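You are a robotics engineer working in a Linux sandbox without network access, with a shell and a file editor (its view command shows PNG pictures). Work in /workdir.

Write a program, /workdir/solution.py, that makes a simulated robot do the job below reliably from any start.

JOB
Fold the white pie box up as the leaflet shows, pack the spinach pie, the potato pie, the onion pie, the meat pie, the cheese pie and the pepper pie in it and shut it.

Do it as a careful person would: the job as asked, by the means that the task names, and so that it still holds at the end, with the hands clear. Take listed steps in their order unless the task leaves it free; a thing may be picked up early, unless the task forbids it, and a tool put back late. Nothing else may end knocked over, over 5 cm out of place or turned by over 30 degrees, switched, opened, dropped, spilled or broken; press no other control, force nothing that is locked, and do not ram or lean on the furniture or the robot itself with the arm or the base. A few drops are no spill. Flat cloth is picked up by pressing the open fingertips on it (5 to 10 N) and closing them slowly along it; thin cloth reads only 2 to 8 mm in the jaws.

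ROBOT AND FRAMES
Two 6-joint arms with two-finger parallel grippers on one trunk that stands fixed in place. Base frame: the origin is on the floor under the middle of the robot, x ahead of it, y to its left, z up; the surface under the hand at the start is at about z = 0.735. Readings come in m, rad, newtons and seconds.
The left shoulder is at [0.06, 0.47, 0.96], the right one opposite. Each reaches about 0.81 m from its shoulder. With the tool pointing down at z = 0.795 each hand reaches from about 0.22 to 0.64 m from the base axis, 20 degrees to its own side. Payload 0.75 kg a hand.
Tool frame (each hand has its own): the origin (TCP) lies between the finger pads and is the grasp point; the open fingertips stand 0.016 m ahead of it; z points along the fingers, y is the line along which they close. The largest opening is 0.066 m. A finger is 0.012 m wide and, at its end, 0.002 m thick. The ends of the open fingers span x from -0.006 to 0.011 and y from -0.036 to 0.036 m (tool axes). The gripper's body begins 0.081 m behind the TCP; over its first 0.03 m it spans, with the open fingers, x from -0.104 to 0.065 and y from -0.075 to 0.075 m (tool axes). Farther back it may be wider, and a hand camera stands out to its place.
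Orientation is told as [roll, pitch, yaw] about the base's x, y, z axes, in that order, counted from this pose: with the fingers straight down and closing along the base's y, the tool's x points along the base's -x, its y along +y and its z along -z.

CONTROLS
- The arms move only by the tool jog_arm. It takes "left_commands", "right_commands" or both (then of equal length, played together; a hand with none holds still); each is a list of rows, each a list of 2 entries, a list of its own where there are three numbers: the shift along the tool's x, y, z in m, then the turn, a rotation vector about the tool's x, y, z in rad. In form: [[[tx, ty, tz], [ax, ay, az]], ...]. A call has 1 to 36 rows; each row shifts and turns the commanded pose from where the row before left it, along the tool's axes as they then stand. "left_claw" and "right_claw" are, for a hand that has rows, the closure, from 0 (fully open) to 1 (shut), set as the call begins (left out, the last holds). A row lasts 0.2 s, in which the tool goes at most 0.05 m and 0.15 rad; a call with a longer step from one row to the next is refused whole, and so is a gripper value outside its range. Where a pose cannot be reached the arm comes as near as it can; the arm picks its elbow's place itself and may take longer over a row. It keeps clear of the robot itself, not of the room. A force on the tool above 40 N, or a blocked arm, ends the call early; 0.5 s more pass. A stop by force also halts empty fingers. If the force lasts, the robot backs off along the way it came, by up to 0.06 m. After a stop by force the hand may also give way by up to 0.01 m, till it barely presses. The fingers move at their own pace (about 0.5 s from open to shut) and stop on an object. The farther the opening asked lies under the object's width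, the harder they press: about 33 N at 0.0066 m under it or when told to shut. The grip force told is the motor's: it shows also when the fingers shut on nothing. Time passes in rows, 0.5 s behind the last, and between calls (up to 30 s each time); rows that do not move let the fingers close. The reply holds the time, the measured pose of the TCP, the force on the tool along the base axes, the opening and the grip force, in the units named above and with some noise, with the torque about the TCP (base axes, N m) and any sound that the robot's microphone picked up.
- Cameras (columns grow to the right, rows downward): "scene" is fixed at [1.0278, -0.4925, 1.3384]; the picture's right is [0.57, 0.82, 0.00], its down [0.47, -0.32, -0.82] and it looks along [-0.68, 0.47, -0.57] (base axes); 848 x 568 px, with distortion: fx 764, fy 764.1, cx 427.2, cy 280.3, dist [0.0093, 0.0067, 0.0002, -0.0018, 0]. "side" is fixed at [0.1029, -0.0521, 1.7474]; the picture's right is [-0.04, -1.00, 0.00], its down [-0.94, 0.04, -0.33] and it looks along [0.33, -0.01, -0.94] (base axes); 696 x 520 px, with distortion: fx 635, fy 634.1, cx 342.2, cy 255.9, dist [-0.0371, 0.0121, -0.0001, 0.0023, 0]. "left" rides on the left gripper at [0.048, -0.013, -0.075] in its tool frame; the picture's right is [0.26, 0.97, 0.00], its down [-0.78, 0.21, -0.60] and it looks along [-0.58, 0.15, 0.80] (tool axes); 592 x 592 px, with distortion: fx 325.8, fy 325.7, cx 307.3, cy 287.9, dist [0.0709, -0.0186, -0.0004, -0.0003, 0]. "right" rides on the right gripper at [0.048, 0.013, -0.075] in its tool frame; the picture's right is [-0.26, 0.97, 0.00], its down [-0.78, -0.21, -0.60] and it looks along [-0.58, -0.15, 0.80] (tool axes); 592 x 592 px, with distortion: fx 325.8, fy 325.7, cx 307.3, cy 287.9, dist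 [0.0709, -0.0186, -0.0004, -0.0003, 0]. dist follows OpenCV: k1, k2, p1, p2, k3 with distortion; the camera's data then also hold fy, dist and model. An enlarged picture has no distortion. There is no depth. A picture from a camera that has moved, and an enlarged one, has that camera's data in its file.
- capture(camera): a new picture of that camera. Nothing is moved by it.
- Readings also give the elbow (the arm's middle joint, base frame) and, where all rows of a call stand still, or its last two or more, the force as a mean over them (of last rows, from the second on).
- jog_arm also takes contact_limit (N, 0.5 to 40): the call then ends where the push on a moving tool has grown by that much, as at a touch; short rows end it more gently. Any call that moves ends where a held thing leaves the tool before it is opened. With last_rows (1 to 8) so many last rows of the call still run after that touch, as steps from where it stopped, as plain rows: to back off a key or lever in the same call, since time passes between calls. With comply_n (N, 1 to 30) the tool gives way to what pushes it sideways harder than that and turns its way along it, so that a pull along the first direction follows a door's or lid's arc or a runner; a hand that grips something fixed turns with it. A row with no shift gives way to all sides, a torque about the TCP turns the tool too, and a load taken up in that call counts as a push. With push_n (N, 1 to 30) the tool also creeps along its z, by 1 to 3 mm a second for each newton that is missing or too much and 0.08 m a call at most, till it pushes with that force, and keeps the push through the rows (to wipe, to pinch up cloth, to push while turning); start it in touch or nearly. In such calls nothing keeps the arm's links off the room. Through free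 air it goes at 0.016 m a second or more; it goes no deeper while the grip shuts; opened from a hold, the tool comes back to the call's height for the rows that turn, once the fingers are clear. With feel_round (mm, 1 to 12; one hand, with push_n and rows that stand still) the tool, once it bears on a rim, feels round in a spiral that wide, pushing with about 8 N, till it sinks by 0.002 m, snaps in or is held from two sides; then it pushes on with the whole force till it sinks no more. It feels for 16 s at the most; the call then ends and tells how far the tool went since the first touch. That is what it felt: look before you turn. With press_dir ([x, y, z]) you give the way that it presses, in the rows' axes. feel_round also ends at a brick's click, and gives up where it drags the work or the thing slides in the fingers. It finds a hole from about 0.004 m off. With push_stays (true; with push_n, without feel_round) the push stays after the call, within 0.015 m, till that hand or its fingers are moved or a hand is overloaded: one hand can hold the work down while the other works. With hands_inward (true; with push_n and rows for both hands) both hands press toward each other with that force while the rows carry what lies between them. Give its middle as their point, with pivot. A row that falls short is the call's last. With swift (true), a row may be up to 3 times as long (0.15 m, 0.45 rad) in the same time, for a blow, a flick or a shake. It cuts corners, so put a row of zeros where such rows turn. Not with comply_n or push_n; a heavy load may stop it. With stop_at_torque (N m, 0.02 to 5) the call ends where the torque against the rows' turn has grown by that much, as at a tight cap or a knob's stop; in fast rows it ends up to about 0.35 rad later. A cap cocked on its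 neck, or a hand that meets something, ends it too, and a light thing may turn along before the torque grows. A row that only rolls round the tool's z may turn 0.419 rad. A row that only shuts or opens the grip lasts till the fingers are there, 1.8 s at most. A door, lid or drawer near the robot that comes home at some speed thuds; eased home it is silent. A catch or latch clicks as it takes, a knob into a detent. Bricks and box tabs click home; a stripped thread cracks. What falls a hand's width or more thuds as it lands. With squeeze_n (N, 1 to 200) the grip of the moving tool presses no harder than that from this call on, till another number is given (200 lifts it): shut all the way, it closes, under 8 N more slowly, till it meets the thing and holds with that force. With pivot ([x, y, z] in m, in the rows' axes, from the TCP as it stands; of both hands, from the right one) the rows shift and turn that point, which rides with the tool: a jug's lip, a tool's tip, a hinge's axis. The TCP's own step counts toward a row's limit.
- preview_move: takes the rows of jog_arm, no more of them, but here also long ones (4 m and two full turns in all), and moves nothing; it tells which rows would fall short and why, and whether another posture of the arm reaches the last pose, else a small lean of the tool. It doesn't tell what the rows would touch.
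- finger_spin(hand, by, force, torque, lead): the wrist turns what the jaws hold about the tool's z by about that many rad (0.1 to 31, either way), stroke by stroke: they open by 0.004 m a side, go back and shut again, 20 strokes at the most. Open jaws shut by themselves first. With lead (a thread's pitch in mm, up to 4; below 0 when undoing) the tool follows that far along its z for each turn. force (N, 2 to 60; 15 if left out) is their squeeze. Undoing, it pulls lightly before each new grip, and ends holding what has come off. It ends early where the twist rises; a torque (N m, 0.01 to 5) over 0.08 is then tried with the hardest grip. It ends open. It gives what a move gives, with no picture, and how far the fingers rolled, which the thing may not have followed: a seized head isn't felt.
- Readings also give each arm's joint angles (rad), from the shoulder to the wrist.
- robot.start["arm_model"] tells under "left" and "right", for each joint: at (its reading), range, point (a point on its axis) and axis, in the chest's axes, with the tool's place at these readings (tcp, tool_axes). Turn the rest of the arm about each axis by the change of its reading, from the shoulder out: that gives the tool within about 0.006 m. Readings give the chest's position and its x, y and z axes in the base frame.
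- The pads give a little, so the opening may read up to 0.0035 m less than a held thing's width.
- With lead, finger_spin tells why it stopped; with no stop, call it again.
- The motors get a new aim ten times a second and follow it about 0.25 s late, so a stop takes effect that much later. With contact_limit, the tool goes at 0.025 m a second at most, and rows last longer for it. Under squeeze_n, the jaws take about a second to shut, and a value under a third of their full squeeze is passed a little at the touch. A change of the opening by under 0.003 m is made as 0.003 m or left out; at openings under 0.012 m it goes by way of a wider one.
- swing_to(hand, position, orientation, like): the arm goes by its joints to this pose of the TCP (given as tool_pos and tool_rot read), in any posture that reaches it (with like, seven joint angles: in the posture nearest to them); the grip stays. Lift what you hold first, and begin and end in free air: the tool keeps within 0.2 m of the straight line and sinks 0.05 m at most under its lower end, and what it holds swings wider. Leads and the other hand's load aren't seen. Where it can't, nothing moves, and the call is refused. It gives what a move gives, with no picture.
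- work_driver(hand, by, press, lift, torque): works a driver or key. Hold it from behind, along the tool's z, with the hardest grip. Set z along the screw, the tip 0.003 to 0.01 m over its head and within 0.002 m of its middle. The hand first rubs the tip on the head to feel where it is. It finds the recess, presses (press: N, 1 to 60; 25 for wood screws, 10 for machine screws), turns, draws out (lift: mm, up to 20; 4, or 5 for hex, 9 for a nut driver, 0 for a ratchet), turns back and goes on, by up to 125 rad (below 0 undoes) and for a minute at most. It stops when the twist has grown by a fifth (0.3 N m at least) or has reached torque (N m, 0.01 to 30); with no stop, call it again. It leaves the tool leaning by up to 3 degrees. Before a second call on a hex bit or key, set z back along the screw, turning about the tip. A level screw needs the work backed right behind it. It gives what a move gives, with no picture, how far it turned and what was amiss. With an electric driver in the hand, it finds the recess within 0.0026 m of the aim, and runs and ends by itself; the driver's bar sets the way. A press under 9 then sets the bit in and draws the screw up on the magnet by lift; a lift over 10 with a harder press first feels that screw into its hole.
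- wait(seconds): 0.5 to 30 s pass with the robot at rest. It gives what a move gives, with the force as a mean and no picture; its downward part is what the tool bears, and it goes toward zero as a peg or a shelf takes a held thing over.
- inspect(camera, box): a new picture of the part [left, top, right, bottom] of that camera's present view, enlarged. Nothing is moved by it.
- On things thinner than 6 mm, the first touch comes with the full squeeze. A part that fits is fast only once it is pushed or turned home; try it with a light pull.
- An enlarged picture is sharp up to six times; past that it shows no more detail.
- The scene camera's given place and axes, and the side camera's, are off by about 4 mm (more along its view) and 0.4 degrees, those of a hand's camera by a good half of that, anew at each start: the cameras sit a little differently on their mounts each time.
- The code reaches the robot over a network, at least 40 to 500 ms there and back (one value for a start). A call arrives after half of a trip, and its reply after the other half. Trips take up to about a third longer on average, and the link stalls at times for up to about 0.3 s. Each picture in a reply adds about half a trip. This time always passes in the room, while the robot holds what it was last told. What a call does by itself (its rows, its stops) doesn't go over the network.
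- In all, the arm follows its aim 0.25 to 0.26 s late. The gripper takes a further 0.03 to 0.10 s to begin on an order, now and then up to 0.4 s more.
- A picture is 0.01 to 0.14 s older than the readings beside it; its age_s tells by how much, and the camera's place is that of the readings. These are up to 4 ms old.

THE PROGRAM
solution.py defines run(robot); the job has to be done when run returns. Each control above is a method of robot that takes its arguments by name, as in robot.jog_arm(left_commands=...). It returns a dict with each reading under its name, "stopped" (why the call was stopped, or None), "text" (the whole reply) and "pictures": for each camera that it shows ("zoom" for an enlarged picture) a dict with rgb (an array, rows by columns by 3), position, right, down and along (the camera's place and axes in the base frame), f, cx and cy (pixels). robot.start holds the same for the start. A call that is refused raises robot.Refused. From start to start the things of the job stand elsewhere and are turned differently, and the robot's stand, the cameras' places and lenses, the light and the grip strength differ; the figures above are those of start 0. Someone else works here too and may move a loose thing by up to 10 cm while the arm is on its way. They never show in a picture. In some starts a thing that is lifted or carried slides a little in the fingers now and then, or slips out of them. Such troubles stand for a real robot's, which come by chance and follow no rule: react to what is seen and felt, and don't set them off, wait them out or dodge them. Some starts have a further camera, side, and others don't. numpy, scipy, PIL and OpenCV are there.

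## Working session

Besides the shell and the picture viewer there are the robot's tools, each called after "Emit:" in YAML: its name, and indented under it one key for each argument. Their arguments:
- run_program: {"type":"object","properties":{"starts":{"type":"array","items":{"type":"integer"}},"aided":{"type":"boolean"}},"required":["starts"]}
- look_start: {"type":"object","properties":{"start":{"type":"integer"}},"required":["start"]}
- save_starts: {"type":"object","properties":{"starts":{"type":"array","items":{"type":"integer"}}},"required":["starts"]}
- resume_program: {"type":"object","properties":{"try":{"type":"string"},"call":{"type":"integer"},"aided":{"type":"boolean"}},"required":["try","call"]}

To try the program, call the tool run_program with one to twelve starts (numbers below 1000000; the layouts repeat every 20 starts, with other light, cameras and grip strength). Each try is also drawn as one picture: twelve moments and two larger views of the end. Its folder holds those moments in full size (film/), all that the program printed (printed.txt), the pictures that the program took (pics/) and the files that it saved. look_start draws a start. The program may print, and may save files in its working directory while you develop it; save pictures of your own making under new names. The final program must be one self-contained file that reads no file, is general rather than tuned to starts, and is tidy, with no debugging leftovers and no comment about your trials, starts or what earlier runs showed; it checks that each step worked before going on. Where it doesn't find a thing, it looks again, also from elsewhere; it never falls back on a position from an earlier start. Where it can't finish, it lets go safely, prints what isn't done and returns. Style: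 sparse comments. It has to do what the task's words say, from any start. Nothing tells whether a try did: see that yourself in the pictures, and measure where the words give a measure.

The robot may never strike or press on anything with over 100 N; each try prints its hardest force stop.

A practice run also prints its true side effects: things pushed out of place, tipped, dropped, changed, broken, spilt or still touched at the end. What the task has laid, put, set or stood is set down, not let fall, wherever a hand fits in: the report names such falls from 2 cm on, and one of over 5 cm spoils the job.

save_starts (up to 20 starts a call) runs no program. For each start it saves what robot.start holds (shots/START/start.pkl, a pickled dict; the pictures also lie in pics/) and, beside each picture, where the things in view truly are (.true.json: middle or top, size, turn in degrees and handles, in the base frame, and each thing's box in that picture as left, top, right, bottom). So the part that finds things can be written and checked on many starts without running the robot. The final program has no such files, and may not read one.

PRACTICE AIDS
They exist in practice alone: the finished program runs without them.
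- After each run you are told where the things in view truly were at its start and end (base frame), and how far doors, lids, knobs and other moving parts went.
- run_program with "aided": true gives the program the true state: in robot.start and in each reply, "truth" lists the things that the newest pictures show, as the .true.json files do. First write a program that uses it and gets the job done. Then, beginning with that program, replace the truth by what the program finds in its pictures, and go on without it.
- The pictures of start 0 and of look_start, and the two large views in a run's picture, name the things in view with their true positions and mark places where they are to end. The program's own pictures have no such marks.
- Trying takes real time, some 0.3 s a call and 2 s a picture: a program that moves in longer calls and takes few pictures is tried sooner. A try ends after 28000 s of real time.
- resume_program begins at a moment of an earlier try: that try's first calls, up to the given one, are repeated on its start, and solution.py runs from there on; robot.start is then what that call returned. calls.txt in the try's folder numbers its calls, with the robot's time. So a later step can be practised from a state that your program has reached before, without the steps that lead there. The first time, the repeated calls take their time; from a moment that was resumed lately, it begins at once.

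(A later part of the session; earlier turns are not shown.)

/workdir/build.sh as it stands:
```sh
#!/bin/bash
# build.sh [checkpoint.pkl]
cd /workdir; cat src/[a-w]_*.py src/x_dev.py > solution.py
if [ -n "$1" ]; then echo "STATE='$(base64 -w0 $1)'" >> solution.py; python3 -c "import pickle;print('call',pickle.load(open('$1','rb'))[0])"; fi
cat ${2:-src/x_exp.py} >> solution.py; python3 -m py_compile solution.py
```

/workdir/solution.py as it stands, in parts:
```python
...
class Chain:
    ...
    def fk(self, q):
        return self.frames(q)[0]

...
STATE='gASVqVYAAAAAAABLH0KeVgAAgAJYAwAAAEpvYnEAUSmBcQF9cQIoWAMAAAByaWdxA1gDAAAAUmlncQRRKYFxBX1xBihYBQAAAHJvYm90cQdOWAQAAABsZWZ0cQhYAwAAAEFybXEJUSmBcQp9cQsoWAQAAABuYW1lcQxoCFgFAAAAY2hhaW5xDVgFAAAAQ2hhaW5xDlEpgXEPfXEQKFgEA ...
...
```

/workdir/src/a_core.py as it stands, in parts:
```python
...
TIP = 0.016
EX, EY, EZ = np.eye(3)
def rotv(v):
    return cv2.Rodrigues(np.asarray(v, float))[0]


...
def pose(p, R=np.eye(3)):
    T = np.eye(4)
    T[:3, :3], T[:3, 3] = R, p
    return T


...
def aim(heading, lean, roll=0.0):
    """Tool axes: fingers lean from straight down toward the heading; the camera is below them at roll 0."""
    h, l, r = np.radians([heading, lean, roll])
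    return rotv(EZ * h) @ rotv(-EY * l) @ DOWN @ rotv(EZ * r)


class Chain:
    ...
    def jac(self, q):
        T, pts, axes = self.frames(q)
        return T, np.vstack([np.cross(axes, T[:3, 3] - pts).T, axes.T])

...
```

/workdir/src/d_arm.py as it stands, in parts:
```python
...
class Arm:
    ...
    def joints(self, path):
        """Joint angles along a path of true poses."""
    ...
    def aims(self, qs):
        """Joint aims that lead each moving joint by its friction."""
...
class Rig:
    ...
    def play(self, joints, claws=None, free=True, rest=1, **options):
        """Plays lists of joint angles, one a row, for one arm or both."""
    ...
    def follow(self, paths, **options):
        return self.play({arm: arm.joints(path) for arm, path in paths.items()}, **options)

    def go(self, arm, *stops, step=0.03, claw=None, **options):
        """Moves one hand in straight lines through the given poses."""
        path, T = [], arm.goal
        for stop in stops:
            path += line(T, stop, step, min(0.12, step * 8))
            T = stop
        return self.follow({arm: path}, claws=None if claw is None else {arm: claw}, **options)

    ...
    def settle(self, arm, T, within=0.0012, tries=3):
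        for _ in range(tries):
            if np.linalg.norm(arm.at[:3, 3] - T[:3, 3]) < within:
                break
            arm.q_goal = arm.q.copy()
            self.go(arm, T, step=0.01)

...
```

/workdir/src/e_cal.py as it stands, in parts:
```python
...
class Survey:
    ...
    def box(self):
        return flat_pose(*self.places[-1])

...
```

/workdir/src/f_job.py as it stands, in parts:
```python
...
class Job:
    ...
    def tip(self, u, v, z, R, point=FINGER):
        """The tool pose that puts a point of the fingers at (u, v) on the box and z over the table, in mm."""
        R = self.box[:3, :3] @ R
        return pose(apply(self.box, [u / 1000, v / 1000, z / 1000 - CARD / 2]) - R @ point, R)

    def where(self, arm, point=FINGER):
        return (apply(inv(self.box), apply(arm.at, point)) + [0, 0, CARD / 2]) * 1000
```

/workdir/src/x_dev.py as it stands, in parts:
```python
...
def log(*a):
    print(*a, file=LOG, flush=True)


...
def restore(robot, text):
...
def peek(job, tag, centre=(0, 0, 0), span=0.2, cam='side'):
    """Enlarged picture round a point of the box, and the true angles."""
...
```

```bash
cd /workdir && cat src/a_core.py src/b_box.py
```

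```text
import numpy as np
import cv2
from scipy.optimize import least_squares
from scipy.spatial.transform import Rotation as Rot

DOWN = np.diag([-1.0, 1.0, -1.0])
TIP = 0.016
EX, EY, EZ = np.eye(3)


def rotv(v):
    return cv2.Rodrigues(np.asarray(v, float))[0]


def logr(R):
    return Rot.from_matrix(R).as_rotvec()


def unit(v):
    v = np.asarray(v, float)
    return v / np.linalg.norm(v)


def pose(p, R=np.eye(3)):
    T = np.eye(4)
    T[:3, :3], T[:3, 3] = R, p
    return T


def inv(T):
    return pose(-T[:3, :3].T @ T[:3, 3], T[:3, :3].T)


def apply(T, P):
    return np.asarray(P, float) @ T[:3, :3].T + T[:3, 3]


def turn_about(point, axis, angle):
    R = rotv(np.asarray(axis, float) * angle)
    return pose(point - R @ point, R)


def blend(A, B, s):
    return pose(A[:3, 3] + s * (B[:3, 3] - A[:3, 3]), A[:3, :3] @ rotv(s * logr(A[:3, :3].T @ B[:3, :3])))


def line(A, B, step=0.03, turn=0.12):
    n = max(np.linalg.norm(B[:3, 3] - A[:3, 3]) / step, np.linalg.norm(logr(A[:3, :3].T @ B[:3, :3])) / turn)
    n = max(1, int(np.ceil(n - 1e-9)))
    return [blend(A, B, (i + 1) / n) for i in range(n)]


def aim(heading, lean, roll=0.0):
    """Tool axes: fingers lean from straight down toward the heading; the camera is below them at roll 0."""
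    h, l, r = np.radians([heading, lean, roll])
    return rotv(EZ * h) @ rotv(-EY * l) @ DOWN @ rotv(EZ * r)


class Chain:
    """Kinematics of one arm from the robot's own description."""

    def __init__(self, model, chest):
        keep = [0, 1, 3, 4, 5, 6]
        self.keep = keep
        self.at = np.array(model['at'])[keep]
        self.range = np.array(model['range'])[keep]
        self.point = np.array(model['point'])[keep] + chest
        self.axis = np.array([unit(model['axis'][i]) for i in keep])
        u, _, vt = np.linalg.svd(np.array(model['tool_axes']).T)
        self.home = pose(np.array(model['tcp']) + chest, u @ vt)

    def frames(self, q):
        T, pts, axes = np.eye(4), [], []
        for p, a, d in zip(self.point, self.axis, q - self.at):
            pts.append(apply(T, p))
            axes.append(T[:3, :3] @ a)
            T = T @ turn_about(p, a, d)
        return T @ self.home, np.array(pts), np.array(axes)

    def fk(self, q):
        return self.frames(q)[0]

    def jac(self, q):
        T, pts, axes = self.frames(q)
        return T, np.vstack([np.cross(axes, T[:3, 3] - pts).T, axes.T])

    def ik(self, goal, q):
        q = np.array(q, float)
        for _ in range(60):
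            T, J = self.jac(q)
            e = np.r_[goal[:3, 3] - T[:3, 3], logr(goal[:3, :3] @ T[:3, :3].T)]
            if np.abs(e).max() < 1e-4:
                break
            d = J.T @ np.linalg.solve(J @ J.T + 1e-4 * np.eye(6), e)
            q = np.clip(q + d * min(1, 0.3 / np.abs(d).max()), *self.range.T)
        return q, np.abs(e).max()


# The blank, in mm: u across it, v along it toward the lid; the origin is in the middle of the floor panel.
CARD = 0.003


def _mirror(points):
    return [(-u, v) for u, v in reversed(points)]


def _panels():
    def both(half):
        return half + _mirror(half)

    panels = {
        'floor': (None, None, both([(91.5, -96.5), (91.5, 96.5)])),
        'front': ('floor', ((0, -96.5), (-1, 0)), both([(92.7, -140.5), (92.7, -96.5)])),
        'top': ('front', ((0, -139.5), (-1, 0)), both([(88.4, -146.3), (88.8, -140.5)])),
        'inner': ('top', ((0, -146.3), (-1, 0)), both([(85.5, -188.5), (88.4, -146.3)])),
        'back': ('floor', ((0, 96.5), (1, 0)), both([(91.3, 96.5), (91.3, 139.7)])),
        'lid': ('back', ((0, 139.5), (1, 0)), both([(87.6, 139.7), (87.6, 322.2)])),
        'lip': ('lid', ((0, 321.5), (1, 0)), both([(81.5, 322.2), (70.3, 356.2)])),
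    }
    for s in (1, -1):
        def side(points):
            return points if s > 0 else _mirror(points)
        panels['side', s] = ('floor', ((91.5 * s, 0), (0, -s)),
                             side([(91.5, -93.5), (134.4, -93.5), (134.4, 93.5), (91.5, 93.5)]))
        panels['ear', s] = (('side', s), ((0, -93.3), (-1, 0)),
                            side([(94.8, -149.7), (122.4, -149.7), (132.3, -130.2), (132.3, -93.5), (94.8, -93.5)]))
        panels['heel', s] = (('side', s), ((0, 93.3), (1, 0)),
                             side([(94.8, 93.5), (132.3, 93.5), (132.3, 123.2), (122.2, 143), (94.8, 143)]))
        panels['wing', s] = ('lid', ((86.5 * s, 0), (0, -s)),
                             side([(87.6, 146), (96, 149), (104.5, 156), (113, 167.3), (121.6, 183), (121.6, 302),
                                   (87.6, 315)]))
    out = {}
    for name, (parent, hinge, outline) in panels.items():
        if hinge:
            hinge = (np.r_[hinge[0], 0] / 1000, np.r_[hinge[1], 0.0])
        out[name] = (parent, hinge, np.array(outline) / 1000)
    return out


PANELS = _panels()
SLOTS = [np.array([(a, -93), (a, -88.2), (b, -88.2), (b, -93)]) / 1000 for a, b in ((32.2, 68.5), (-68.5, -32.2))]
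TABS = [np.array([(a, -188.5), (a + 1.5, -191.4), (b - 1.5, -191.4), (b, -188.5)]) / 1000
        for a, b in ((32.5, 68.5), (-68.5, -32.5))]


def panel_frames(angles):
    """Each panel's pose in the box frame for fold angles in degrees."""
    frames = {}
    for name, (parent, hinge, _) in PANELS.items():
        if parent is None:
            frames[name] = np.eye(4)
        else:
            frames[name] = frames[parent] @ turn_about(*hinge, np.radians(angles.get(name, 0.0)))
    return frames


def _inside(outline, xy, margin=0.0):
    edge = np.roll(outline, -1, 0) - outline
    normal = np.c_[edge[:, 1], -edge[:, 0]] / np.linalg.norm(edge, axis=1)[:, None]
    return (xy @ normal.T - (outline * normal).sum(1) < margin).all(1)


def _free_edges(step=0.004):
    """Points along the cut edges of each panel, with their outward normals."""
    out = {}
    for name, (_, _, outline) in PANELS.items():
        loops = [outline] + (SLOTS if name == 'floor' else TABS if name == 'inner' else [])
        pts, normals = [], []
        for loop in loops:
            for a, b in zip(loop, np.roll(loop, -1, 0)):
                length = np.linalg.norm(b - a)
                n = int(round(length / step))
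                for i in range(n):
                    pts.append(a + (b - a) * (i + 0.5) / n)
                    normals.append(np.array([b[1] - a[1], a[0] - b[0]]) / length)
        pts, normals = np.array(pts), np.array(normals)
        beyond = pts + 0.0004 * normals
        joined = np.any([_inside(p[2], beyond) for p in PANELS.values()] + [_inside(t, beyond) for t in TABS], 0)
        joined &= ~np.any([_inside(s[::-1], beyond) for s in SLOTS], 0)
        out[name] = (pts, normals, ~joined)
    return out


EDGES = _free_edges()


class View:
    """One picture with its lens; T is the camera's pose as the robot gives it."""

    def __init__(self, picture):
        self.rgb = picture['rgb']
        axes = np.c_[picture['right'], picture['down'], picture['along']]
        u, _, vt = np.linalg.svd(axes)
        self.T = pose(picture['position'], u @ vt)
        self.f = np.array([picture['f'], picture.get('fy', picture['f'])])
        self.c = np.array([picture['cx'], picture['cy']])
        dist = picture.get('dist')
        self.dist = np.zeros(5) if dist is None else np.asarray(dist, float)
        self.size = np.array(self.rgb.shape[1::-1])

    def pixels(self, P):
        """Pixels of points given in the camera's frame."""
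        z = np.maximum(P[..., 2], 1e-3)
        x, y = np.clip(P[..., 0] / z, -1.3, 1.3), np.clip(P[..., 1] / z, -1.3, 1.3)
        k1, k2, p1, p2, k3 = self.dist
        r2 = x * x + y * y
        g = 1 + r2 * (k1 + r2 * (k2 + r2 * k3))
        xd = x * g + 2 * p1 * x * y + p2 * (r2 + 2 * x * x)
        yd = y * g + p1 * (r2 + 2 * y * y) + 2 * p2 * x * y
        return np.stack([xd, yd], -1) * self.f + self.c

    def rays(self, px):
        K = np.array([[self.f[0], 0, self.c[0]], [0, self.f[1], self.c[1]], [0, 0, 1]])
        xy = cv2.undistortPoints(np.asarray(px, float).reshape(-1, 1, 2), K, self.dist).reshape(-1, 2)
        return np.c_[xy, np.ones(len(xy))]

    def within(self, px, margin=2):
        return ((px >= margin) & (px <= self.size - 1 - margin)).all(-1)


def sample(image, px):
    px = px.astype(np.float32)
    flat = px.reshape(-1, px.shape[-2], 2)
    out = cv2.remap(image, flat[..., 0], flat[..., 1], cv2.INTER_LINEAR, borderMode=cv2.BORDER_REPLICATE)
    return out.reshape(px.shape[:-1] + image.shape[2:])
```

```bash
cd /workdir && cat src/d_arm.py src/e_cal.py src/f_job.py src/x_dev.py src/x_exp.py
```

```text
class Trouble(Exception):
    pass


class Arm:
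    """One arm: its command, what it reads, where it truly is, and the friction by which it trails."""

    def __init__(self, name, start):
        self.name = name
        self.chain = Chain(start['arm_model'][name], np.array(start['chest position']))
        self.offset, self.base, self.hand = np.zeros(6), np.eye(4), np.eye(4)
        self.lag = np.c_[[0, -0.006, 0, 0, 0, 0], [0.003, 0.018, 0.006, 0.005, 0.005, 0.004]]
        self.lag_cov = np.array([np.diag(np.square(s)) for s in
                                 ((0.002, 0.001), (0.008, 0.005), (0.004, 0.002)) + ((0.01, 0.002),) * 3])
        self.heading = np.zeros(6)
        self.take(start)
        self.cmd, self.q_cmd, self.q_goal = self.read.copy(), self.q.copy(), self.q.copy()
        self.mount = inv(self.read) @ View(start['pictures'][name]).T

    def take(self, reply):
        self.read = pose(reply[self.name + '_tool_pos'],
                         Rot.from_euler('xyz', reply[self.name + '_tool_rot']).as_matrix() @ DOWN)
        self.q = self.chain.ik(self.read, np.array(reply[self.name + '_joint angles'])[self.chain.keep])[0]
        self.opening = reply[self.name + '_opening']

    def true(self, q):
        return self.base @ self.chain.fk(q + self.offset) @ self.hand

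    @property
    def at(self):
        return self.true(self.q)

    @property
    def goal(self):
        return self.true(self.q_goal)

    @property
    def camera(self):
        return self.at @ self.mount

    def set_errors(self, x):
        self.offset, self.base, self.hand = x[:6], pose(x[6:9], rotv(x[9:12])), pose(x[12:15], rotv(x[15:18]))

    def solve(self, T, q):
        q, miss = self.chain.ik(inv(self.base) @ T @ inv(self.hand), q + self.offset)
        return q - self.offset, miss

    def posture(self, T):
        """Joint angles for a pose with the elbow up and the wrist bent down; None if there are none."""
        for roll in (0.0, 2.0, -2.0):
            q, miss = self.solve(T, np.array([0.7, 0.6, 1.4, 0.0, 1.0, roll]))
            if miss < 0.001 and q[4] > 0:
                return q
        return None

    def joints(self, path):
        """Joint angles along a path of true poses."""
        out, q = [], self.q_goal
        for T in path:
            q, miss = self.solve(T, q)
            if miss > 0.004:
                raise Trouble(f'the {self.name} hand cannot reach {np.round(T[:3, 3], 3)}')
            out.append(q)
        return out

    def aims(self, qs):
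        """Joint aims that lead each moving joint by its friction."""
        out = []
        for q in qs:
            self.heading = np.clip(self.heading + (q - self.q_goal) / 0.001, -1, 1)
            self.q_goal = q
            out.append(q + self.lag[:, 0] + self.lag[:, 1] * self.heading)
        return out

    def learn(self):
        """Updates the friction estimate after a move through free air."""
        for j in range(6):
            h = np.array([1.0, self.heading[j]])
            P = self.lag_cov[j] + np.diag([0.0012, 0.0003]) ** 2
            gain = P @ h / (h @ P @ h + 0.0025 ** 2)
            self.lag[j] += gain * np.clip(self.q_cmd[j] - self.q[j] - h @ self.lag[j], -0.03, 0.03)
            self.lag[j, 1] = max(self.lag[j, 1], 0.001)
            self.lag_cov[j] = P - np.outer(gain, h @ P)


class Rig:
    """Both arms, moved in true poses."""

    def __init__(self, robot):
        self.robot = robot
        self.left, self.right = Arm('left', robot.start), Arm('right', robot.start)
        self.arms = (self.left, self.right)
        self.reply = robot.start

    def take(self, reply):
        self.reply = reply
        for arm in self.arms:
            arm.take(reply)

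    def play(self, joints, claws=None, free=True, rest=1, **options):
        """Plays lists of joint angles, one a row, for one arm or both."""
        count = max(len(qs) for qs in joints.values())
        aims = {arm: [arm.q_cmd] + arm.aims(qs + [qs[-1]] * (count - len(qs) + rest)) for arm, qs in joints.items()}
        rows = {arm: [] for arm in joints}
        for i in range(count + rest):
            parts = 1
            for arm, qs in aims.items():
                D = inv(arm.chain.fk(qs[i])) @ arm.chain.fk(qs[i + 1])
                parts = max(parts, np.linalg.norm(D[:3, 3]) / 0.045, np.linalg.norm(logr(D[:3, :3])) / 0.135)
            parts = int(np.ceil(parts))
            for arm, qs in aims.items():
                for k in range(parts):
                    arm.q_cmd = qs[i] + (qs[i + 1] - qs[i]) * (k + 1) / parts
                    T = arm.chain.fk(arm.q_cmd)
                    D, arm.cmd = inv(arm.cmd) @ T, T
                    rows[arm].append([D[:3, 3].tolist(), logr(D[:3, :3]).tolist()])
        for first in range(0, max(len(r) for r in rows.values()), 36):
            call = {arm.name + '_commands': r[first:first + 36] for arm, r in rows.items()}
            call.update({arm.name + '_claw': float(c) for arm, c in (claws or {}).items()})
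            self.take(self.robot.jog_arm(**call, **options))
            if self.reply['stopped'] or 'out of reach' in self.reply['text']:
                print('stopped:', self.reply['stopped'], self.reply['text'][-400:])
                for arm in joints:
                    arm.cmd, arm.q_cmd, arm.q_goal = arm.read.copy(), arm.q.copy(), arm.q.copy()
                    arm.lag_cov[:, 0, 0] += 0.006 ** 2
                return False
        if free:
            for arm in joints:
                arm.learn()
        return True

    def follow(self, paths, **options):
        return self.play({arm: arm.joints(path) for arm, path in paths.items()}, **options)

    def go(self, arm, *stops, step=0.03, claw=None, **options):
        """Moves one hand in straight lines through the given poses."""
        path, T = [], arm.goal
        for stop in stops:
            path += line(T, stop, step, min(0.12, step * 8))
            T = stop
        return self.follow({arm: path}, claws=None if claw is None else {arm: claw}, **options)

    def swing(self, goals, claws=None, rest=1):
        """Moves hands to poses by their joints; for free air."""
        ends = {arm: arm.posture(T) for arm, T in goals.items()}
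        for arm, q in ends.items():
            if q is None:
                raise Trouble(f'the {arm.name} hand cannot reach {np.round(goals[arm][:3, 3], 3)}')
        n = max(int(np.max(np.abs(q - arm.q_goal) / [0.06, 0.06, 0.08, 0.12, 0.12, 0.12])) + 1 for arm, q in ends.items())
        return self.play({arm: list(np.linspace(arm.q_goal, q, n + 1)[1:]) for arm, q in ends.items()}, claws, rest=rest)

    def settle(self, arm, T, within=0.0012, tries=3):
        for _ in range(tries):
            if np.linalg.norm(arm.at[:3, 3] - T[:3, 3]) < within:
                break
            arm.q_goal = arm.q.copy()
            self.go(arm, T, step=0.01)

    def grip(self, arm, claw, rows=3, **options):
        return self.play({arm: [arm.q_goal] * rows}, claws={arm: claw}, free=False, rest=0, **options)

    def picture(self, name):
        return View(self.robot.capture(camera=name)['pictures'][name])


TABLE = 0.735
ERROR_SPREAD = np.array([0.03, 0.03, 0.03, 0.07, 0.07, 0.07] + [0.006] * 3 + [0.008] * 3 + [0.0004] * 3 + [0.004] * 3)


def flat_pose(x, y, yaw):
    return pose([x, y, TABLE + CARD / 2], rotv(EZ * yaw))


def yaw_of(T):
    return np.arctan2(T[1, 0], T[0, 0])


class Survey:
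    """Finds the arms' errors, and the blank's place, from the hands' pictures of the flat blank."""

    def __init__(self, arms):
        self.arms = arms
        self.errors = {arm: np.zeros(len(ERROR_SPREAD)) for arm in arms}
        self.places, self.shots = [], []

    def moved(self, box):
        self.places.append(np.array([box[0, 3], box[1, 3], yaw_of(box)]))

    @property
    def box(self):
        return flat_pose(*self.places[-1])

    def add(self, arm, view, guess, reaches):
        """Takes a picture in if the outline fits it; gives the blank's pose in the camera's frame, or None."""
        C, (P, target, n), share = fit_flat(view, inv(arm.camera) @ guess, reaches)
        if share < 0.85 or len(P) < 80:
            return None

        def misfit(x):
            return ((view.pixels(apply(C @ pose(x[:3], rotv(x[3:])), P)) - target) * n).sum(1)
        J = np.array([misfit(1e-5 * e) - misfit(-1e-5 * e) for e in np.eye(6)]).T / 2e-5
        centre = apply(inv(C), np.zeros(3))
        A = np.block([[np.eye(3), np.cross(np.eye(3), centre).T * -1], [np.zeros((3, 3)), np.eye(3)]])
        cov = np.linalg.inv(J.T @ J + np.eye(6)) + A @ np.diag([0.0005] * 3 + [0.002] * 3) ** 2 @ A.T
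        self.shots.append((arm, arm.q.copy(), len(self.places) - 1, C, np.linalg.cholesky(np.linalg.inv(cov)).T))
        return C

    def solve(self):
        size = len(ERROR_SPREAD)

        def unpack(x):
            for i, arm in enumerate(self.arms):
                self.errors[arm] = x[i * size:(i + 1) * size] * ERROR_SPREAD
                arm.set_errors(self.errors[arm])
            return x[2 * size:].reshape(-1, 3)

        def misfit(x):
            places = unpack(x)
            out = [x[:2 * size], (places - self.places).ravel()]
            for arm, q, place, C, weight in self.shots:
                D = inv(arm.true(q) @ arm.mount @ C) @ flat_pose(*places[place])
                out.append(weight @ np.r_[D[:3, 3], logr(D[:3, :3])])
            return np.concatenate(out)
        x = np.r_[np.concatenate([self.errors[arm] / ERROR_SPREAD for arm in self.arms]), np.ravel(self.places)]
        fit = least_squares(misfit, x, loss='soft_l1', f_scale=2.5, x_scale='jac', max_nfev=15)
        self.places = list(unpack(fit.x))
        return np.sqrt(np.mean(fit.fun[len(x):] ** 2))


FINGER = np.array([0.0031, 0.0, TIP])
PARK = {'left': pose([0.33, 0.36, 0.98], aim(-40, 0)), 'right': pose([0.33, -0.33, 0.98], aim(40, 0))}


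class Job:
    def __init__(self, robot):
        self.rig = Rig(robot)
        self.left, self.right = self.rig.arms
        self.fixed = {name: View(p) for name, p in robot.start['pictures'].items() if name in ('scene', 'side')}
        self.survey = Survey(self.rig.arms)
        self.box = None

    def calibrate(self):
        rig, survey = self.rig, self.survey
        views = [View(p) for p in rig.robot.start['pictures'].values()]
        self.box, score = find_blank([(v, v.T) for v in views], TABLE)
        survey.moved(self.box)
        for arm, s, other in ((self.left, 1, self.right), (self.right, -1, self.left)):
            rig.swing({other: PARK[other.name]})
            seen = []
            x0, y0 = min(self.box[0, 3], 0.45), self.box[1, 3] if s > 0 else min(self.box[1, 3] - 0.04, 0.0)
            for x, y, z, heading, lean, roll in ((-0.09, 0.02, 0.95, -15, 5, 0), (-0.06, 0.07, 0.88, -10, 15, 0),
                                                 (-0.02, 0.02, 0.86, -50, 20, -100), (0.03, -0.03, 0.87, -70, 25, -160),
                                                 (0.05, 0.0, 0.86, -70, 30, -30), (-0.02, 0.0, 0.86, -90, 25, 0),
                                                 (-0.06, 0.08, 0.87, -125, 20, 20)):
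                rig.swing({arm: pose([x0 + x, y0 + y * s, z], aim(heading * s, lean, roll * s))}, rest=2)
                view = rig.picture(arm.name)
                seen.append(view)
                if len(seen) == 1:
                    arm.mount = fit_mount(seen, inv(arm.read) @ view.T, arm.opening)
                    guess = find_blank([(view, arm.camera)], TABLE)[0]
                else:
                    guess = survey.box
                if survey.add(arm, view, guess, (30, 20, 12, 8, 5, 4, 3)) is not None:
                    rms = survey.solve()
                    log(arm.name, len(survey.shots), round(rms, 2), survey.places[-1] * [1000, 1000, 57.3])
            arm.mount = fit_mount(seen, arm.mount, arm.opening)
            survey.solve()
            log(arm.name, survey.errors[arm] * 1000)
        self.box = survey.box

    def tip(self, u, v, z, R, point=FINGER):
        """The tool pose that puts a point of the fingers at (u, v) on the box and z over the table, in mm."""
        R = self.box[:3, :3] @ R
        return pose(apply(self.box, [u / 1000, v / 1000, z / 1000 - CARD / 2]) - R @ point, R)

    def where(self, arm, point=FINGER):
        return (apply(inv(self.box), apply(arm.at, point)) + [0, 0, CARD / 2]) * 1000


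import pickle, base64, json, time
from PIL import Image
LOG = open('log.txt', 'w')
np.set_printoptions(suppress=True, precision=1, linewidth=200)


def log(*a):
    print(*a, file=LOG, flush=True)


class Counted:
    def __init__(self, robot, n=0):
        self.robot, self.n, self.start, self.Refused, self.truth = robot, n, robot.start, robot.Refused, {}

    def __getattr__(self, name):
        def call(**kw):
            r = getattr(self.robot, name)(**kw)
            self.n += 1
            for t in r.get('truth') or []:
                self.truth[t['name'].replace('white pie box', '').strip()] = dict(t, n=self.n)
            heard = [l for l in r['text'].splitlines() if any(w in l.lower() for w in ('sound', 'hear', 'click', 'thud', 'crack'))]
            if heard:
                log('#', self.n, heard)
            return r
        return call


def checkpoint(job, name):
    robot, job.rig.robot = job.rig.robot, None
    reply, job.rig.reply = job.rig.reply, None
    for v in job.fixed.values():
        v.rgb = None
    pickle.dump((robot.n, flatten(job)), open(f'ck_{name}.pkl', 'wb'))
    job.rig.robot, job.rig.reply = robot, reply
    log('CHECKPOINT', name, robot.n)


def flatten(job):
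    import io

    class P(pickle.Pickler):
        def persistent_id(self, o):
            return o.__name__ if isinstance(o, type) and globals().get(o.__name__) is o and o.__name__ in OWN else None
    f = io.BytesIO()
    P(f, 2).dump(job)
    return f.getvalue()


OWN = ('Job', 'Rig', 'Arm', 'Chain', 'View', 'Survey', 'Tracker')


def restore(robot, text):
    import io

    class U(pickle.Unpickler):
        def persistent_load(self, name):
            return globals()[name]
    n, blob = pickle.loads(base64.b64decode(text))
    job = U(io.BytesIO(blob)).load()
    job.rig.robot = Counted(robot, n)
    return job


def peek(job, tag, centre=(0, 0, 0), span=0.2, cam='side'):
    """Enlarged picture round a point of the box, and the true angles."""
    r = job.rig.robot
    v = job.fixed[cam]
    Q = apply(inv(v.T), apply(job.box, np.array(centre) / 1000))
    c, w = v.pixels(Q), v.f[0] * span / Q[2]
    box = [int(max(0, c[0] - w)), int(max(0, c[1] - w * .75)), int(min(v.size[0], c[0] + w)), int(min(v.size[1], c[1] + w * .75))]
    im = r.inspect(camera=cam, box=box)['pictures']['zoom']['rgb'].copy()
    now = {k: t['now'] for k, t in r.truth.items() if 'now' in t and t['n'] == r.n and abs(t['now']) > 0.4}
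    b = r.truth.get('', {})
    cv2.putText(im, f'{r.n} {tag}', (5, 22), 0, 0.7, (0, 255, 0), 2)
    Image.fromarray(im).save(f'peek_{r.n:04d}.jpg', quality=88)
    log('@', r.n, tag, b.get('centre'), b.get('yaw'), b.get('tilt'), now)
def run(robot):
    job=restore(robot,STATE); rig=job.rig; L,R=job.left,job.right
    RL=aim(-70,20); RR=aim(80,25)
    P={L:job.tip(-135,230,8,RL),R:job.tip(150,-170,8,RR)}
    rig.swing({a:pose([0,0,.04])@T for a,T in P.items()},claws={L:1,R:1})
    for a,T in P.items(): rig.go(a,T,step=0.01); rig.settle(a,T)
    rig.follow({a:line(T,pose([0,0,-.008])@T,0.002) for a,T in P.items()},free=False)
    q0={a:a.q_goal.copy() for a in P}; D=[]
    lag={a:a.lag.copy() for a in P}
    K=np.array([43,265,227,10,37,10.])
    def do(e,tag):
        for a in P: a.lag=lag[a].copy(); a.lag[:,0]+=e(a)
        rig.play({a:[q0[a]]*3 for a in P},free=False)
        for a in P:
            r=rig.reply; D.append((a.name,tag,a.q_cmd-a.q,a.chain.jac(a.q)[1],np.r_[r[a.name+'_mean force'],r[a.name+'_wrist_torque']]))
        log(tag,*[x for a in P for x in (job.where(a),rig.reply[a.name+'_mean force'])])
    fz=lambda a,f: a.chain.jac(q0[a])[1][:3].T@np.array([0,0,-f])/K
    for f in (0,4,8,12,16): do(lambda a:fz(a,f),f'f{f}')
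    for j in range(5):
        for s in (1,-1,0):
            do(lambda a:fz(a,16)+np.eye(6)[j]*s*[0.012,0.012,0.008,0.03,0.02][j],f'j{j} {s}')
    pickle.dump(D,open('D.pkl','wb'))
    for a in P: a.lag=lag[a]
    rig.follow({a:line(T,pose([0,0,.04])@T,0.01) for a,T in P.items()})
```

```bash
cd /workdir && cat src/c_see.py tools.py show.py; ls start0/pics pics
```

```text
def edge_peaks(strength, steps):
    """Sub-pixel place and height of the strongest response in each row."""
    k = np.clip(strength.argmax(1), 1, strength.shape[1] - 2)
    i = np.arange(len(k))
    a, b, c = strength[i, k - 1], strength[i, k], strength[i, k + 1]
    shift = np.clip(0.5 * (a - c) / np.minimum(a - 2 * b + c, -1e-6), -1, 1)
    return steps[k] + shift * (steps[1] - steps[0]), b


def finger_edges(opening):
    """Points on the outline that the fingers show to their own camera, and the outline's direction there."""
    pts, along = [], []
    near, far = np.array([0.0079, opening / 2, TIP]), np.array([-0.0016, opening / 2, TIP])
    for s in (-1, 1):
        for start, way, spread, flip in ((near, -EX, np.linspace(0.0015, 0.008, 7), 1),
                                         (far, np.array([-0.357, 0.096, -1]), np.linspace(0.002, 0.035, 12), 1),
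                                         (near + 0.0031 * EY, np.array([0.201, 0.438, -1]),
                                          np.linspace(0.002, 0.025, 10), -1)):
            pts += [(start + way * t) * [1, s, 1] for t in spread]
            along += [way * [1, s, 1] * flip * s] * len(spread)
    return np.array(pts), np.array(along)


def fit_mount(views, mount, opening):
    """Corrects the camera's place on the hand by where the open fingers appear."""
    P, along = finger_edges(opening)
    X, t = inv(mount), np.zeros(3)
    images = [cv2.GaussianBlur(v.rgb[..., 0].astype(np.float32), (0, 0), 0.7) for v in views]
    for reach in (22, 14, 8, 4, 3):
        px = views[0].pixels(apply(X, P + t))
        d = views[0].pixels(apply(X, P + t + along * 0.0005)) - px
        n = np.c_[-d[:, 1], d[:, 0]] / np.linalg.norm(d, axis=1)[:, None]
        steps = np.arange(-reach - 1, reach + 1.1, 0.5)
        found = []
        for image in images:
            profile = np.minimum(sample(image, px[:, None] + steps[:, None] * n[:, None]), 200)
            rise = (profile[:, 4:] - profile[:, :-4]) * (profile[:, :-4].min(1, keepdims=True) < 80)
            found.append(edge_peaks(rise * np.clip((130 - profile[:, :-4]) / 30, 0, 1), steps[2:-2]))

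        def misfit(x):
            moved = ((views[0].pixels(apply(X, P + x)) - px) * n).sum(1)
            return np.r_[np.concatenate([(moved - at)[height > 20] for at, height in found]), x / 0.01]
        t = least_squares(misfit, t, loss='cauchy', f_scale=max(0.4, reach / 6), x_scale=0.001).x
    return pose(-t) @ mount


def card_votes(view, camera, P):
    """+1 where the points P look like white card, -1 where like wood, 0 where hidden or unseen."""
    Q = apply(inv(camera), P)
    px = view.pixels(Q)
    rgb = sample(cv2.GaussianBlur(view.rgb, (0, 0), 1), px).astype(np.float32) + 4
    vote = np.clip((0.72 - np.log(rgb[..., 0] / rgb[..., 2])) / 0.2, -1, 1)
    lit = np.where(vote > 0, np.clip((rgb[..., 1] - 85) / 30, 0, 1), np.clip((rgb[..., 0] - 65) / 25, 0, 1))
    return vote * lit * (view.within(px) & (Q[..., 2] > 0.03))


def find_blank(views, table):
    """Rough place of the flat blank from (view, camera pose) pairs, and how well it matches (0 to 1)."""
    cell, half = 0.005, 80
    xs, ys = np.arange(-0.25, 1.1, cell), np.arange(-0.7, 0.85, cell)
    P = np.stack(list(np.meshgrid(xs, ys)) + [np.full((len(ys), len(xs)), table + CARD)], -1)
    votes = np.clip(sum(card_votes(v, T, P) for v, T in views), -1, 1).astype(np.float32)
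    best = (-1.0, None)
    for yaw in np.radians(np.arange(-180, 180, 3)):
        R = rotv(EZ * yaw)[:2, :2]
        shape = np.zeros((2 * half + 1,) * 2, np.uint8)
        for _, _, outline in PANELS.values():
            cv2.fillConvexPoly(shape, np.round((outline @ R.T / cell + half) * 16).astype(np.int32), 1, shift=4)
        disc = cv2.getStructuringElement(cv2.MORPH_ELLIPSE, (11, 11))
        ring, core = cv2.dilate(shape, disc) - shape, cv2.erode(shape, disc)
        kernel = (shape - 0.7 * core - ring).astype(np.float32)
        _, score, _, (i, j) = cv2.minMaxLoc(cv2.matchTemplate(votes, kernel, cv2.TM_CCORR))
        score /= np.abs(kernel).sum()
        if score > best[0]:
            best = (score, pose([xs[i + half], ys[j + half], table + CARD / 2], rotv(EZ * yaw)))
    return best[1], best[0]


FLAT_POINTS = np.vstack([np.c_[p[cut], np.full(cut.sum(), CARD / 2)] for p, _, cut in EDGES.values()])
FLAT_NORMALS = np.vstack([np.c_[n[cut], np.zeros(cut.sum())] for _, n, cut in EDGES.values()])


def image_normals(view, Q, along, outward):
    px = view.pixels(Q)
    d = view.pixels(Q + 0.0005 * along) - px
    n = np.c_[d[:, 1], -d[:, 0]] / (np.linalg.norm(d, axis=1)[:, None] + 1e-9)
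    return px, n * np.where(((view.pixels(Q + 0.0005 * outward) - px) * n).sum(1) < 0, -1, 1)[:, None]


def fit_flat(view, C, reaches=(40, 30, 20, 12, 8, 5, 4, 3)):
    """Fits C, the flat blank's pose in the camera's frame, to its outline; also gives the matched edge points."""
    image = cv2.GaussianBlur(view.rgb.astype(np.float32), (0, 0), 0.7)
    for reach in reaches:
        Q = apply(C, FLAT_POINTS)
        px, n = image_normals(view, Q, np.cross(EZ, FLAT_NORMALS) @ C[:3, :3].T, FLAT_NORMALS @ C[:3, :3].T)
        steps = np.arange(-reach - 3, reach + 3.1, 0.5)
        profile = sample(image, px[:, None] + steps[:, None] * n[:, None])
        beyond = profile[:, np.minimum(np.arange(len(steps) - 4) + 10, len(steps) - 1)]
        wood = (beyond[..., 0] > (55 if reach > 5 else 42)) & (beyond[..., 0] > 1.45 * beyond[..., 2])
        drop = (profile[:, :-4, 2] - profile[:, 4:, 2]) * (1 - 0.3 * np.abs(steps[2:-2]) / reach)
        at, height = edge_peaks(drop * (wood | (reach < 6) & (beyond[..., 0] > 60)), steps[2:-2])
        target = px + at[:, None] * n
        ok = (height > 22) & view.within(target, 4) & view.within(px, 4) & (Q[:, 2] > 0.03)
        P, target, n = FLAT_POINTS[ok], target[ok], n[ok]

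        def misfit(x):
            moved = view.pixels(apply(pose(x[:3], rotv(x[3:])) @ C, P))
            return np.r_[((moved - target) * n).sum(1), x[:3] * (reach * 100 if reach > 8 else 50), x[3:] * 10]
        fit = least_squares(misfit, np.zeros(6), loss='cauchy', f_scale=max(0.6, reach / 5),
                            x_scale=[0.001] * 3 + [0.005] * 3, max_nfev=15)
        C = pose(fit.x[:3], rotv(fit.x[3:])) @ C
    good = np.abs(fit.fun[:-6]) < 1.0
    return C, (P[good], target[good], n[good]), good.mean() if len(good) else 0.0
import pickle, json, numpy as np, cv2
from PIL import Image
def load(s): return pickle.load(open(f'/workdir/shots/{s}/start.pkl','rb'))
def truth(s):
    import glob
    out={}
    for f in glob.glob(f'/workdir/shots/{s}/pics/*.true.json'):
        for t in json.load(open(f))['things']: out[t['name']]=t
    return out
def montage(ims, cols, path, w=None):
    ims=[np.asarray(i) for i in ims]
    if w: ims=[cv2.resize(i,(w,int(i.shape[0]*w/i.shape[1])),interpolation=cv2.INTER_AREA) for i in ims]
    H=max(i.shape[0] for i in ims);W=max(i.shape[1] for i in ims)
    rows=(len(ims)+cols-1)//cols
    out=np.zeros((rows*H,cols*W,3),np.uint8)
    for k,i in enumerate(ims):
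        if i.ndim==2: i=np.dstack([i]*3)
        out[(k//cols)*H:(k//cols)*H+i.shape[0],(k%cols)*W:(k%cols)*W+i.shape[1]]=i[...,:3]
    Image.fromarray(out).save(path)
def loadpic(path):
    j=json.load(open(path.replace('.png','.json')))
    p={k:(np.array(v) if isinstance(v,list) else v) for k,v in j.items()}
    p['rgb']=np.array(Image.open(path).convert('RGB'))
    return p
def project(p,P):
    P=np.asarray(P,float); d=P-p['position']
    z=d@p['along']; x=d@p['right']/z; y=d@p['down']/z
    if p.get('dist') is not None:
        k1,k2,p1,p2,k3=p['dist']; r2=x*x+y*y; f=1+k1*r2+k2*r2*r2+k3*r2**3
        x,y=x*f+2*p1*x*y+p2*(r2+2*x*x), y*f+p1*(r2+2*y*y)+2*p2*x*y
    return np.stack([p['f']*x+p['cx'],p.get('fy',p['f'])*y+p['cy']],-1)
def ortho(p,c,yaw,z,ur,vr,res):
    a=np.radians(yaw); ex=np.array([np.cos(a),np.sin(a),0]); ey=np.array([-np.sin(a),np.cos(a),0])
    u=np.arange(ur[0],ur[1],res); v=np.arange(vr[0],vr[1],res)
    V,U=np.meshgrid(v,u)
    P=np.array([c[0],c[1],z])+U[...,None]*ex+V[...,None]*ey
    q=project(p,P).astype(np.float32)
    return cv2.remap(p['rgb'],q[...,0],q[...,1],cv2.INTER_CUBIC)
import sys,glob; sys.path.insert(0,'/workdir')
from tools import *
d=sorted(glob.glob('/workdir/runs/*'))[-1] if len(sys.argv)<2 or sys.argv[1]=='-' else sorted(glob.glob(f'/workdir/runs/{sys.argv[1]}*'))[-1]
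fs=sorted(glob.glob(d+'/peek_*.jpg')); print(d,len(fs))
if len(sys.argv)>2: fs=eval('fs['+sys.argv[2]+']')
cols=int(sys.argv[3]) if len(sys.argv)>3 else (3 if len(fs)<=9 else 4)
if fs: montage([Image.open(f) for f in fs],cols,'/workdir/pics/m0.png',w=1500//cols)
pics:
m0.png
m1.png

start0/pics:
000_left.json
000_left.png
000_right.json
000_right.png
000_scene.json
000_scene.png
000_side.json
000_side.png
```

View /workdir/start0/pics/000_scene.png

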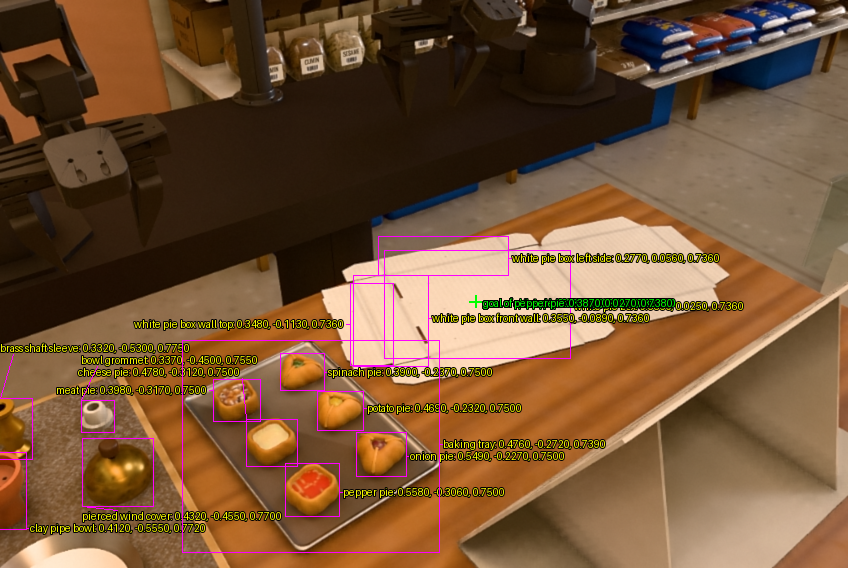

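View /workdir/start0/pics/000_side.png

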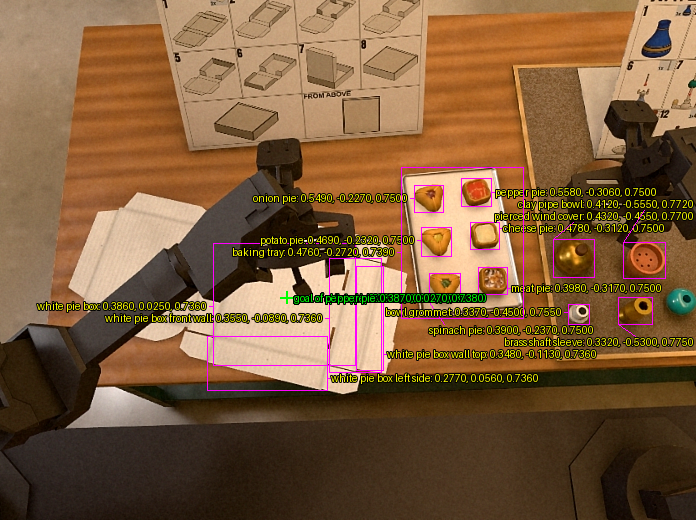

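```bash
cd /workdir && python3 - <<'E'
import re
s=open('src/d_arm.py').read()
s=s.replace('''    def aims(self, qs):
        """Joint aims that lead each moving joint by its friction."""
        out = []
        for q in qs:
            self.heading = np.clip(self.heading + (q - self.q_goal) / 0.001, -1, 1)
            self.q_goal = q
            out.append(q + self.lag[:, 0] + self.lag[:, 1] * self.heading)
        return out
''','''    def aims(self, qs, forces):
        """Joint aims that lead each moving joint by its friction, and by the force that the fingertips are to give."""
        out = []
        for q, force in zip(qs, forces):
            self.heading = np.clip(self.heading + (q - self.q_goal) / 0.001, -1, 1)
            self.q_goal, self.force = q, np.asarray(force, float)
            T, J = self.chain.jac(q)
            give = J.T @ np.r_[force, np.cross(T[:3, 2] * TIP, force)] / STIFFNESS
            out.append(q + self.lag[:, 0] + self.lag[:, 1] * self.heading + give)
        return out
''')
s=s.replace('''class Trouble(Exception):''','''STIFFNESS = np.array([43.0, 265.0, 227.0, 10.0, 37.0, 10.0])


class Trouble(Exception):''')
s=s.replace('''def play(self, joints, claws=None, free=True, rest=1, **options):''','''def play(self, joints, claws=None, forces=None, free=True, rest=1, **options):''')
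s=s.replace('''        aims = {arm: [arm.q_cmd] + arm.aims(qs + [qs[-1]] * (count - len(qs) + rest)) for arm, qs in joints.items()}
''','''        aims = {}
        for arm, qs in joints.items():
            push = list(np.reshape((forces or {}).get(arm, np.zeros(3)), (-1, 3)))
            aims[arm] = [arm.q_cmd] + arm.aims(padded(qs, count + rest), padded(push, count + rest))
''')
s=s.replace('''class Rig:''','''def padded(items, count):
    return items + [items[-1]] * (count - len(items))


class Rig:''')
s=s.replace("print('stopped:', self.reply['stopped'], self.reply['text'][-400:])","log('stopped:', self.reply['stopped'], self.reply['text'][-400:])")
s=s.replace("        if free:\n","        if free and not forces:\n")
s=s.replace('''    def go(self, arm, *stops, step=0.03, claw=None, **options):''','''    def go(self, arm, *stops, step=0.03, claw=None, force=None, **options):''')
s=s.replace('''claws=None if claw is None else {arm: claw}, **options)

    def swing''','''claws=None if claw is None else {arm: claw},
                           forces=None if force is None else {arm: force}, **options)

    def swing''')
open('src/d_arm.py','w').write(s)
s=open('src/x_dev.py').read()
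s+='''

TRACE = []
_take = Rig.take


def _traced(self, reply):
    _take(self, reply)
    for a in self.arms:
        TRACE.append((self.robot.n if hasattr(self.robot, 'n') else 0, a.name, a.q_cmd.copy(), a.q.copy(), a.chain.jac(a.q)[1],
                      np.r_[reply.get(a.name + '_mean force', reply[a.name + '_ft_force']), reply[a.name + '_wrist_torque']]))


Rig.take = _traced


def run(robot):
    try:
        experiment(robot)
    except Exception:
        import traceback
        log(traceback.format_exc())
        print('EXC')
    pickle.dump(TRACE, open('trace.pkl', 'wb'))


'''
open('src/x_dev.py','w').write(s)
E
cat > src/x_exp.py <<'E'
def experiment(robot):
    job=restore(robot,STATE); rig=job.rig; L,R=job.left,job.right
    B=job.box[:3,:3]
    RL=aim(-70,20)
    RR=rotv(EY*np.radians(8))@aim(90,35)
    y=RR[:,1]; s=np.sign(y[0])
    pt=np.array([0.0079,s*0.033,TIP])
    heel=np.array([0.0079,0,TIP])
    P={L:job.tip(-20,85,9,RL,heel),R:job.tip(140,-40,8,RR,pt)}
    rig.swing({a:pose([0,0,.05])@T for a,T in P.items()},claws={L:1,R:0})
    for a,T in P.items(): rig.go(a,T,step=0.01); rig.settle(a,T)
    rig.go(L,job.tip(-20,85,3,RL,heel),step=0.002,free=False); log('L',job.where(L,heel))
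    rig.go(L,L.goal,force=[0,0,-6],rest=2); log('L',job.where(L,heel))
    T=job.tip(139,-40,1.5,RR,pt); rig.go(R,T,step=0.002,free=False); log('R',job.where(R,pt))
    rig.go(R,job.tip(134.4,-40,1.5,RR,pt),step=0.002,free=False); log('R',job.where(R,pt))
    def arc(a0,a1,f,r=43):
        A=np.radians(np.linspace(a0,a1,int(abs(a1-a0)/5)+1))
        rig.follow({R:[job.tip(91.5+r*np.cos(a),-40,1.5+r*np.sin(a),RR,pt) for a in A]},forces={R:[B@[-f*np.cos(a),0,-f*np.sin(a)] for a in A]})
        log('R',job.where(R,pt))
    arc(0,0,1.5); peek(job,'touch',(110,-40,0),0.1)
    arc(0,15,1.5); peek(job,'15',(110,-40,0),0.1,'scene')
    arc(15,45,1.0); peek(job,'45',(110,-40,0),0.1,'scene')
    for u,z in ((92,25),(82,25),(70,22),(62,16)):
        rig.go(R,job.tip(110,-40,27,RR,pt),job.tip(u,-40,z,RR,pt),step=0.005,free=False); log('R',job.where(R,pt))
        peek(job,f'push{u}',(110,-40,0),0.1,'scene')
        rig.go(R,job.tip(130,-40,27,RR,pt),step=0.01)
        peek(job,f'free{u}',(110,-40,0),0.1,'scene')
    rig.robot.wait(seconds=20); peek(job,'later',(110,-40,0),0.1,'scene')
E
./build.sh runs/007_start13/ck_cal.pkl
```

```text
call 31
```

Emit:
resume_program:
  try: "007_start13"
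  call: 31
  aided: true

```text
start 13: the program ran to its end; ended at 62 s after 0 calls; force stops 0; side effects: none; picture: runs/010_start13/film.png
truly, at the start (base frame, m): white pie box middle [0.437, 0.024, 0.736], turned -1.0 degrees; spinach pie middle [0.407, -0.229, 0.75], turned -99.0 degrees; white pie box inside top [0.437, 0.026, 0.738], turned -1.0 degrees; potato pie middle [0.487, -0.234, 0.75], turned -90.0 degrees; onion pie middle [0.567, -0.239, 0.75], turned -81.0 degrees; meat pie middle [0.406, -0.31, 0.75], turned -99.0 degrees; cheese pie middle [0.486, -0.314, 0.75], turned -90.0 degrees; pepper pie middle [0.566, -0.319, 0.75], turned -81.0 degrees; pierced wind cover middle [0.432, -0.455, 0.77], turned -90.0 degrees; baking tray middle [0.488, -0.274, 0.739], turned -93.0 degrees; bowl grommet middle [0.337, -0.45, 0.755], turned -90.0 degrees; brass shaft sleeve middle [0.332, -0.53, 0.775], turned -90.0 degrees; clay pipe bowl middle [0.412, -0.555, 0.772], turned -90.0 degrees; white pie box inner wall middle [0.433, -0.143, 0.736], turned to 0.0 degrees (shut 90.0, open 0.0); white pie box left side middle [0.323, 0.027, 0.736], turned to 0.0 degrees (shut 90.0, open 0.0); white pie box wall top middle [0.433, -0.119, 0.736], turned to 0.0 degrees (shut 90.0, open 0.0)
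truly, at the end (base frame, m): white pie box middle [0.437, 0.024, 0.736], turned -1.0 degrees; spinach pie middle [0.407, -0.229, 0.75], turned -99.0 degrees; white pie box inside top [0.437, 0.026, 0.738], turned -1.0 degrees; potato pie middle [0.487, -0.234, 0.75], turned -90.0 degrees; onion pie middle [0.567, -0.239, 0.75], turned -81.0 degrees; meat pie middle [0.406, -0.31, 0.75], turned -99.0 degrees; cheese pie middle [0.486, -0.314, 0.75], turned -90.0 degrees; pepper pie middle [0.566, -0.319, 0.75], turned -81.0 degrees; bowl grommet middle [0.337, -0.45, 0.755], turned -90.0 degrees; white pie box left lid wing middle [0.338, 0.261, 0.736], turned to 0.0 degrees (shut 90.0, open 0.0); white pie box lid flap middle [0.444, 0.364, 0.736], turned to 0.0 degrees (shut 90.0, open 0.0); pierced wind cover middle [0.432, -0.455, 0.77], turned -90.0 degrees; brass shaft sleeve middle [0.332, -0.53, 0.775], turned -90.0 degrees; white pie box lid middle [0.442, 0.256, 0.736], turned to 0.0 degrees (shut 90.0, open 0.0); baking tray middle [0.488, -0.274, 0.739], turned -93.0 degrees; clay pipe bowl middle [0.412, -0.555, 0.772], turned -90.0 degrees
truly, parts that move: white pie box inner wall turns from 90 (shut) to 0 (open) degrees: 0 at the start, 0 to 0 on the way, 0 at the end; white pie box left side turns from 90 (shut) to 0 (open) degrees: 0 at the start, 0 to 0 on the way, 0 at the end; white pie box wall top turns from 90 (shut) to 0 (open) degrees: 0 at the start, 0 to 0 on the way, 0 at the end; white pie box left lid wing turns from 90 (shut) to 0 (open) degrees: 0 at the start, 0 to 0 on the way, 0 at the end; white pie box lid flap turns from 90 (shut) to 0 (open) degrees: 0 at the start, 0 to 0 on the way, 0 at the end; white pie box lid turns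 from 90 (shut) to 0 (open) degrees: 0 at the start, 0 to 0 on the way, 0 at the end
EXC
```

```bash
cd /workdir && tail -8 runs/010_start13/log.txt
```

```text
    ~~~~~~~~~~^^^^^^^
  File "solution.py", line 747, in experiment
    rig.swing({a:pose([0,0,.05])@T for a,T in P.items()},claws={L:1,R:0})
    ~~~~~~~~~^^^^^^^^^^^^^^^^^^^^^^^^^^^^^^^^^^^^^^^^^^^^^^^^^^^^^^^^^^^^
  File "solution.py", line 503, in swing
    raise Trouble(f'the {arm.name} hand cannot reach {np.round(goals[arm][:3, 3], 3)}')
<run_path>.Trouble: the right hand cannot reach [ 0.5 -0.   0.8]
```

```bash
cd /workdir && cat > dry.py <<'E'
# kinematic dry run of an experiment that starts from a checkpoint
import os,sys,runpy,numpy as np
os.makedirs('/tmp/dry',exist_ok=True); os.chdir('/tmp/dry')
src=open('/workdir/solution.py').read()
G={'__name__':'sol'}; exec(compile(src,'solution.py','exec'),G)
class Fake:
    Refused=Exception; start={}; n=0; rows=0
    def reply(self):
        r={'text':'','stopped':None,'pictures':{'zoom':{'rgb':np.zeros((30,40,3),np.uint8)}}}
        for a in JOB.rig.arms:
            T=a.chain.fk(a.q_goal); q=np.zeros(7); q[a.chain.keep]=a.q_goal
            r[a.name+'_tool_pos']=T[:3,3]; r[a.name+'_tool_rot']=G['Rot'].from_matrix(T[:3,:3]@G['DOWN']).as_euler('xyz')
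            r[a.name+'_joint angles']=q; r[a.name+'_opening']=self.op.get(a.name,a.opening)
            r[a.name+'_ft_force']=np.zeros(3); r[a.name+'_wrist_torque']=np.zeros(3)
        return r
    op={}
    def jog_arm(self,**k):
        self.n+=1; self.rows+=max(len(k.get(h+'_commands',[])) for h in('left','right'))
        for h in('left','right'):
            if h+'_claw' in k: self.op[h]=0.066*(1-k[h+'_claw'])
        return self.reply()
    def wait(self,**k): return self.reply()
    def inspect(self,**k): return self.reply()
_r=G['restore']
def restore(robot,text):
    global JOB
    JOB=_r(robot,text); return JOB
G['restore']=restore
G['log']=lambda *a:None
if 'peek' in G: G['peek']=lambda *a,**k:None
f=Fake(); G['experiment'](f); print('dry ok',f.n,'calls',f.rows,'rows')
E
sed -i 's/aim(90,35)/aim(90,45)/; s/-40,/-65,/g' src/x_exp.py; ./build.sh runs/007_start13/ck_cal.pkl; python3 dry.py 2>&1 | tail -3
```

```text
call 31
dry ok 18 calls 141 rows
```

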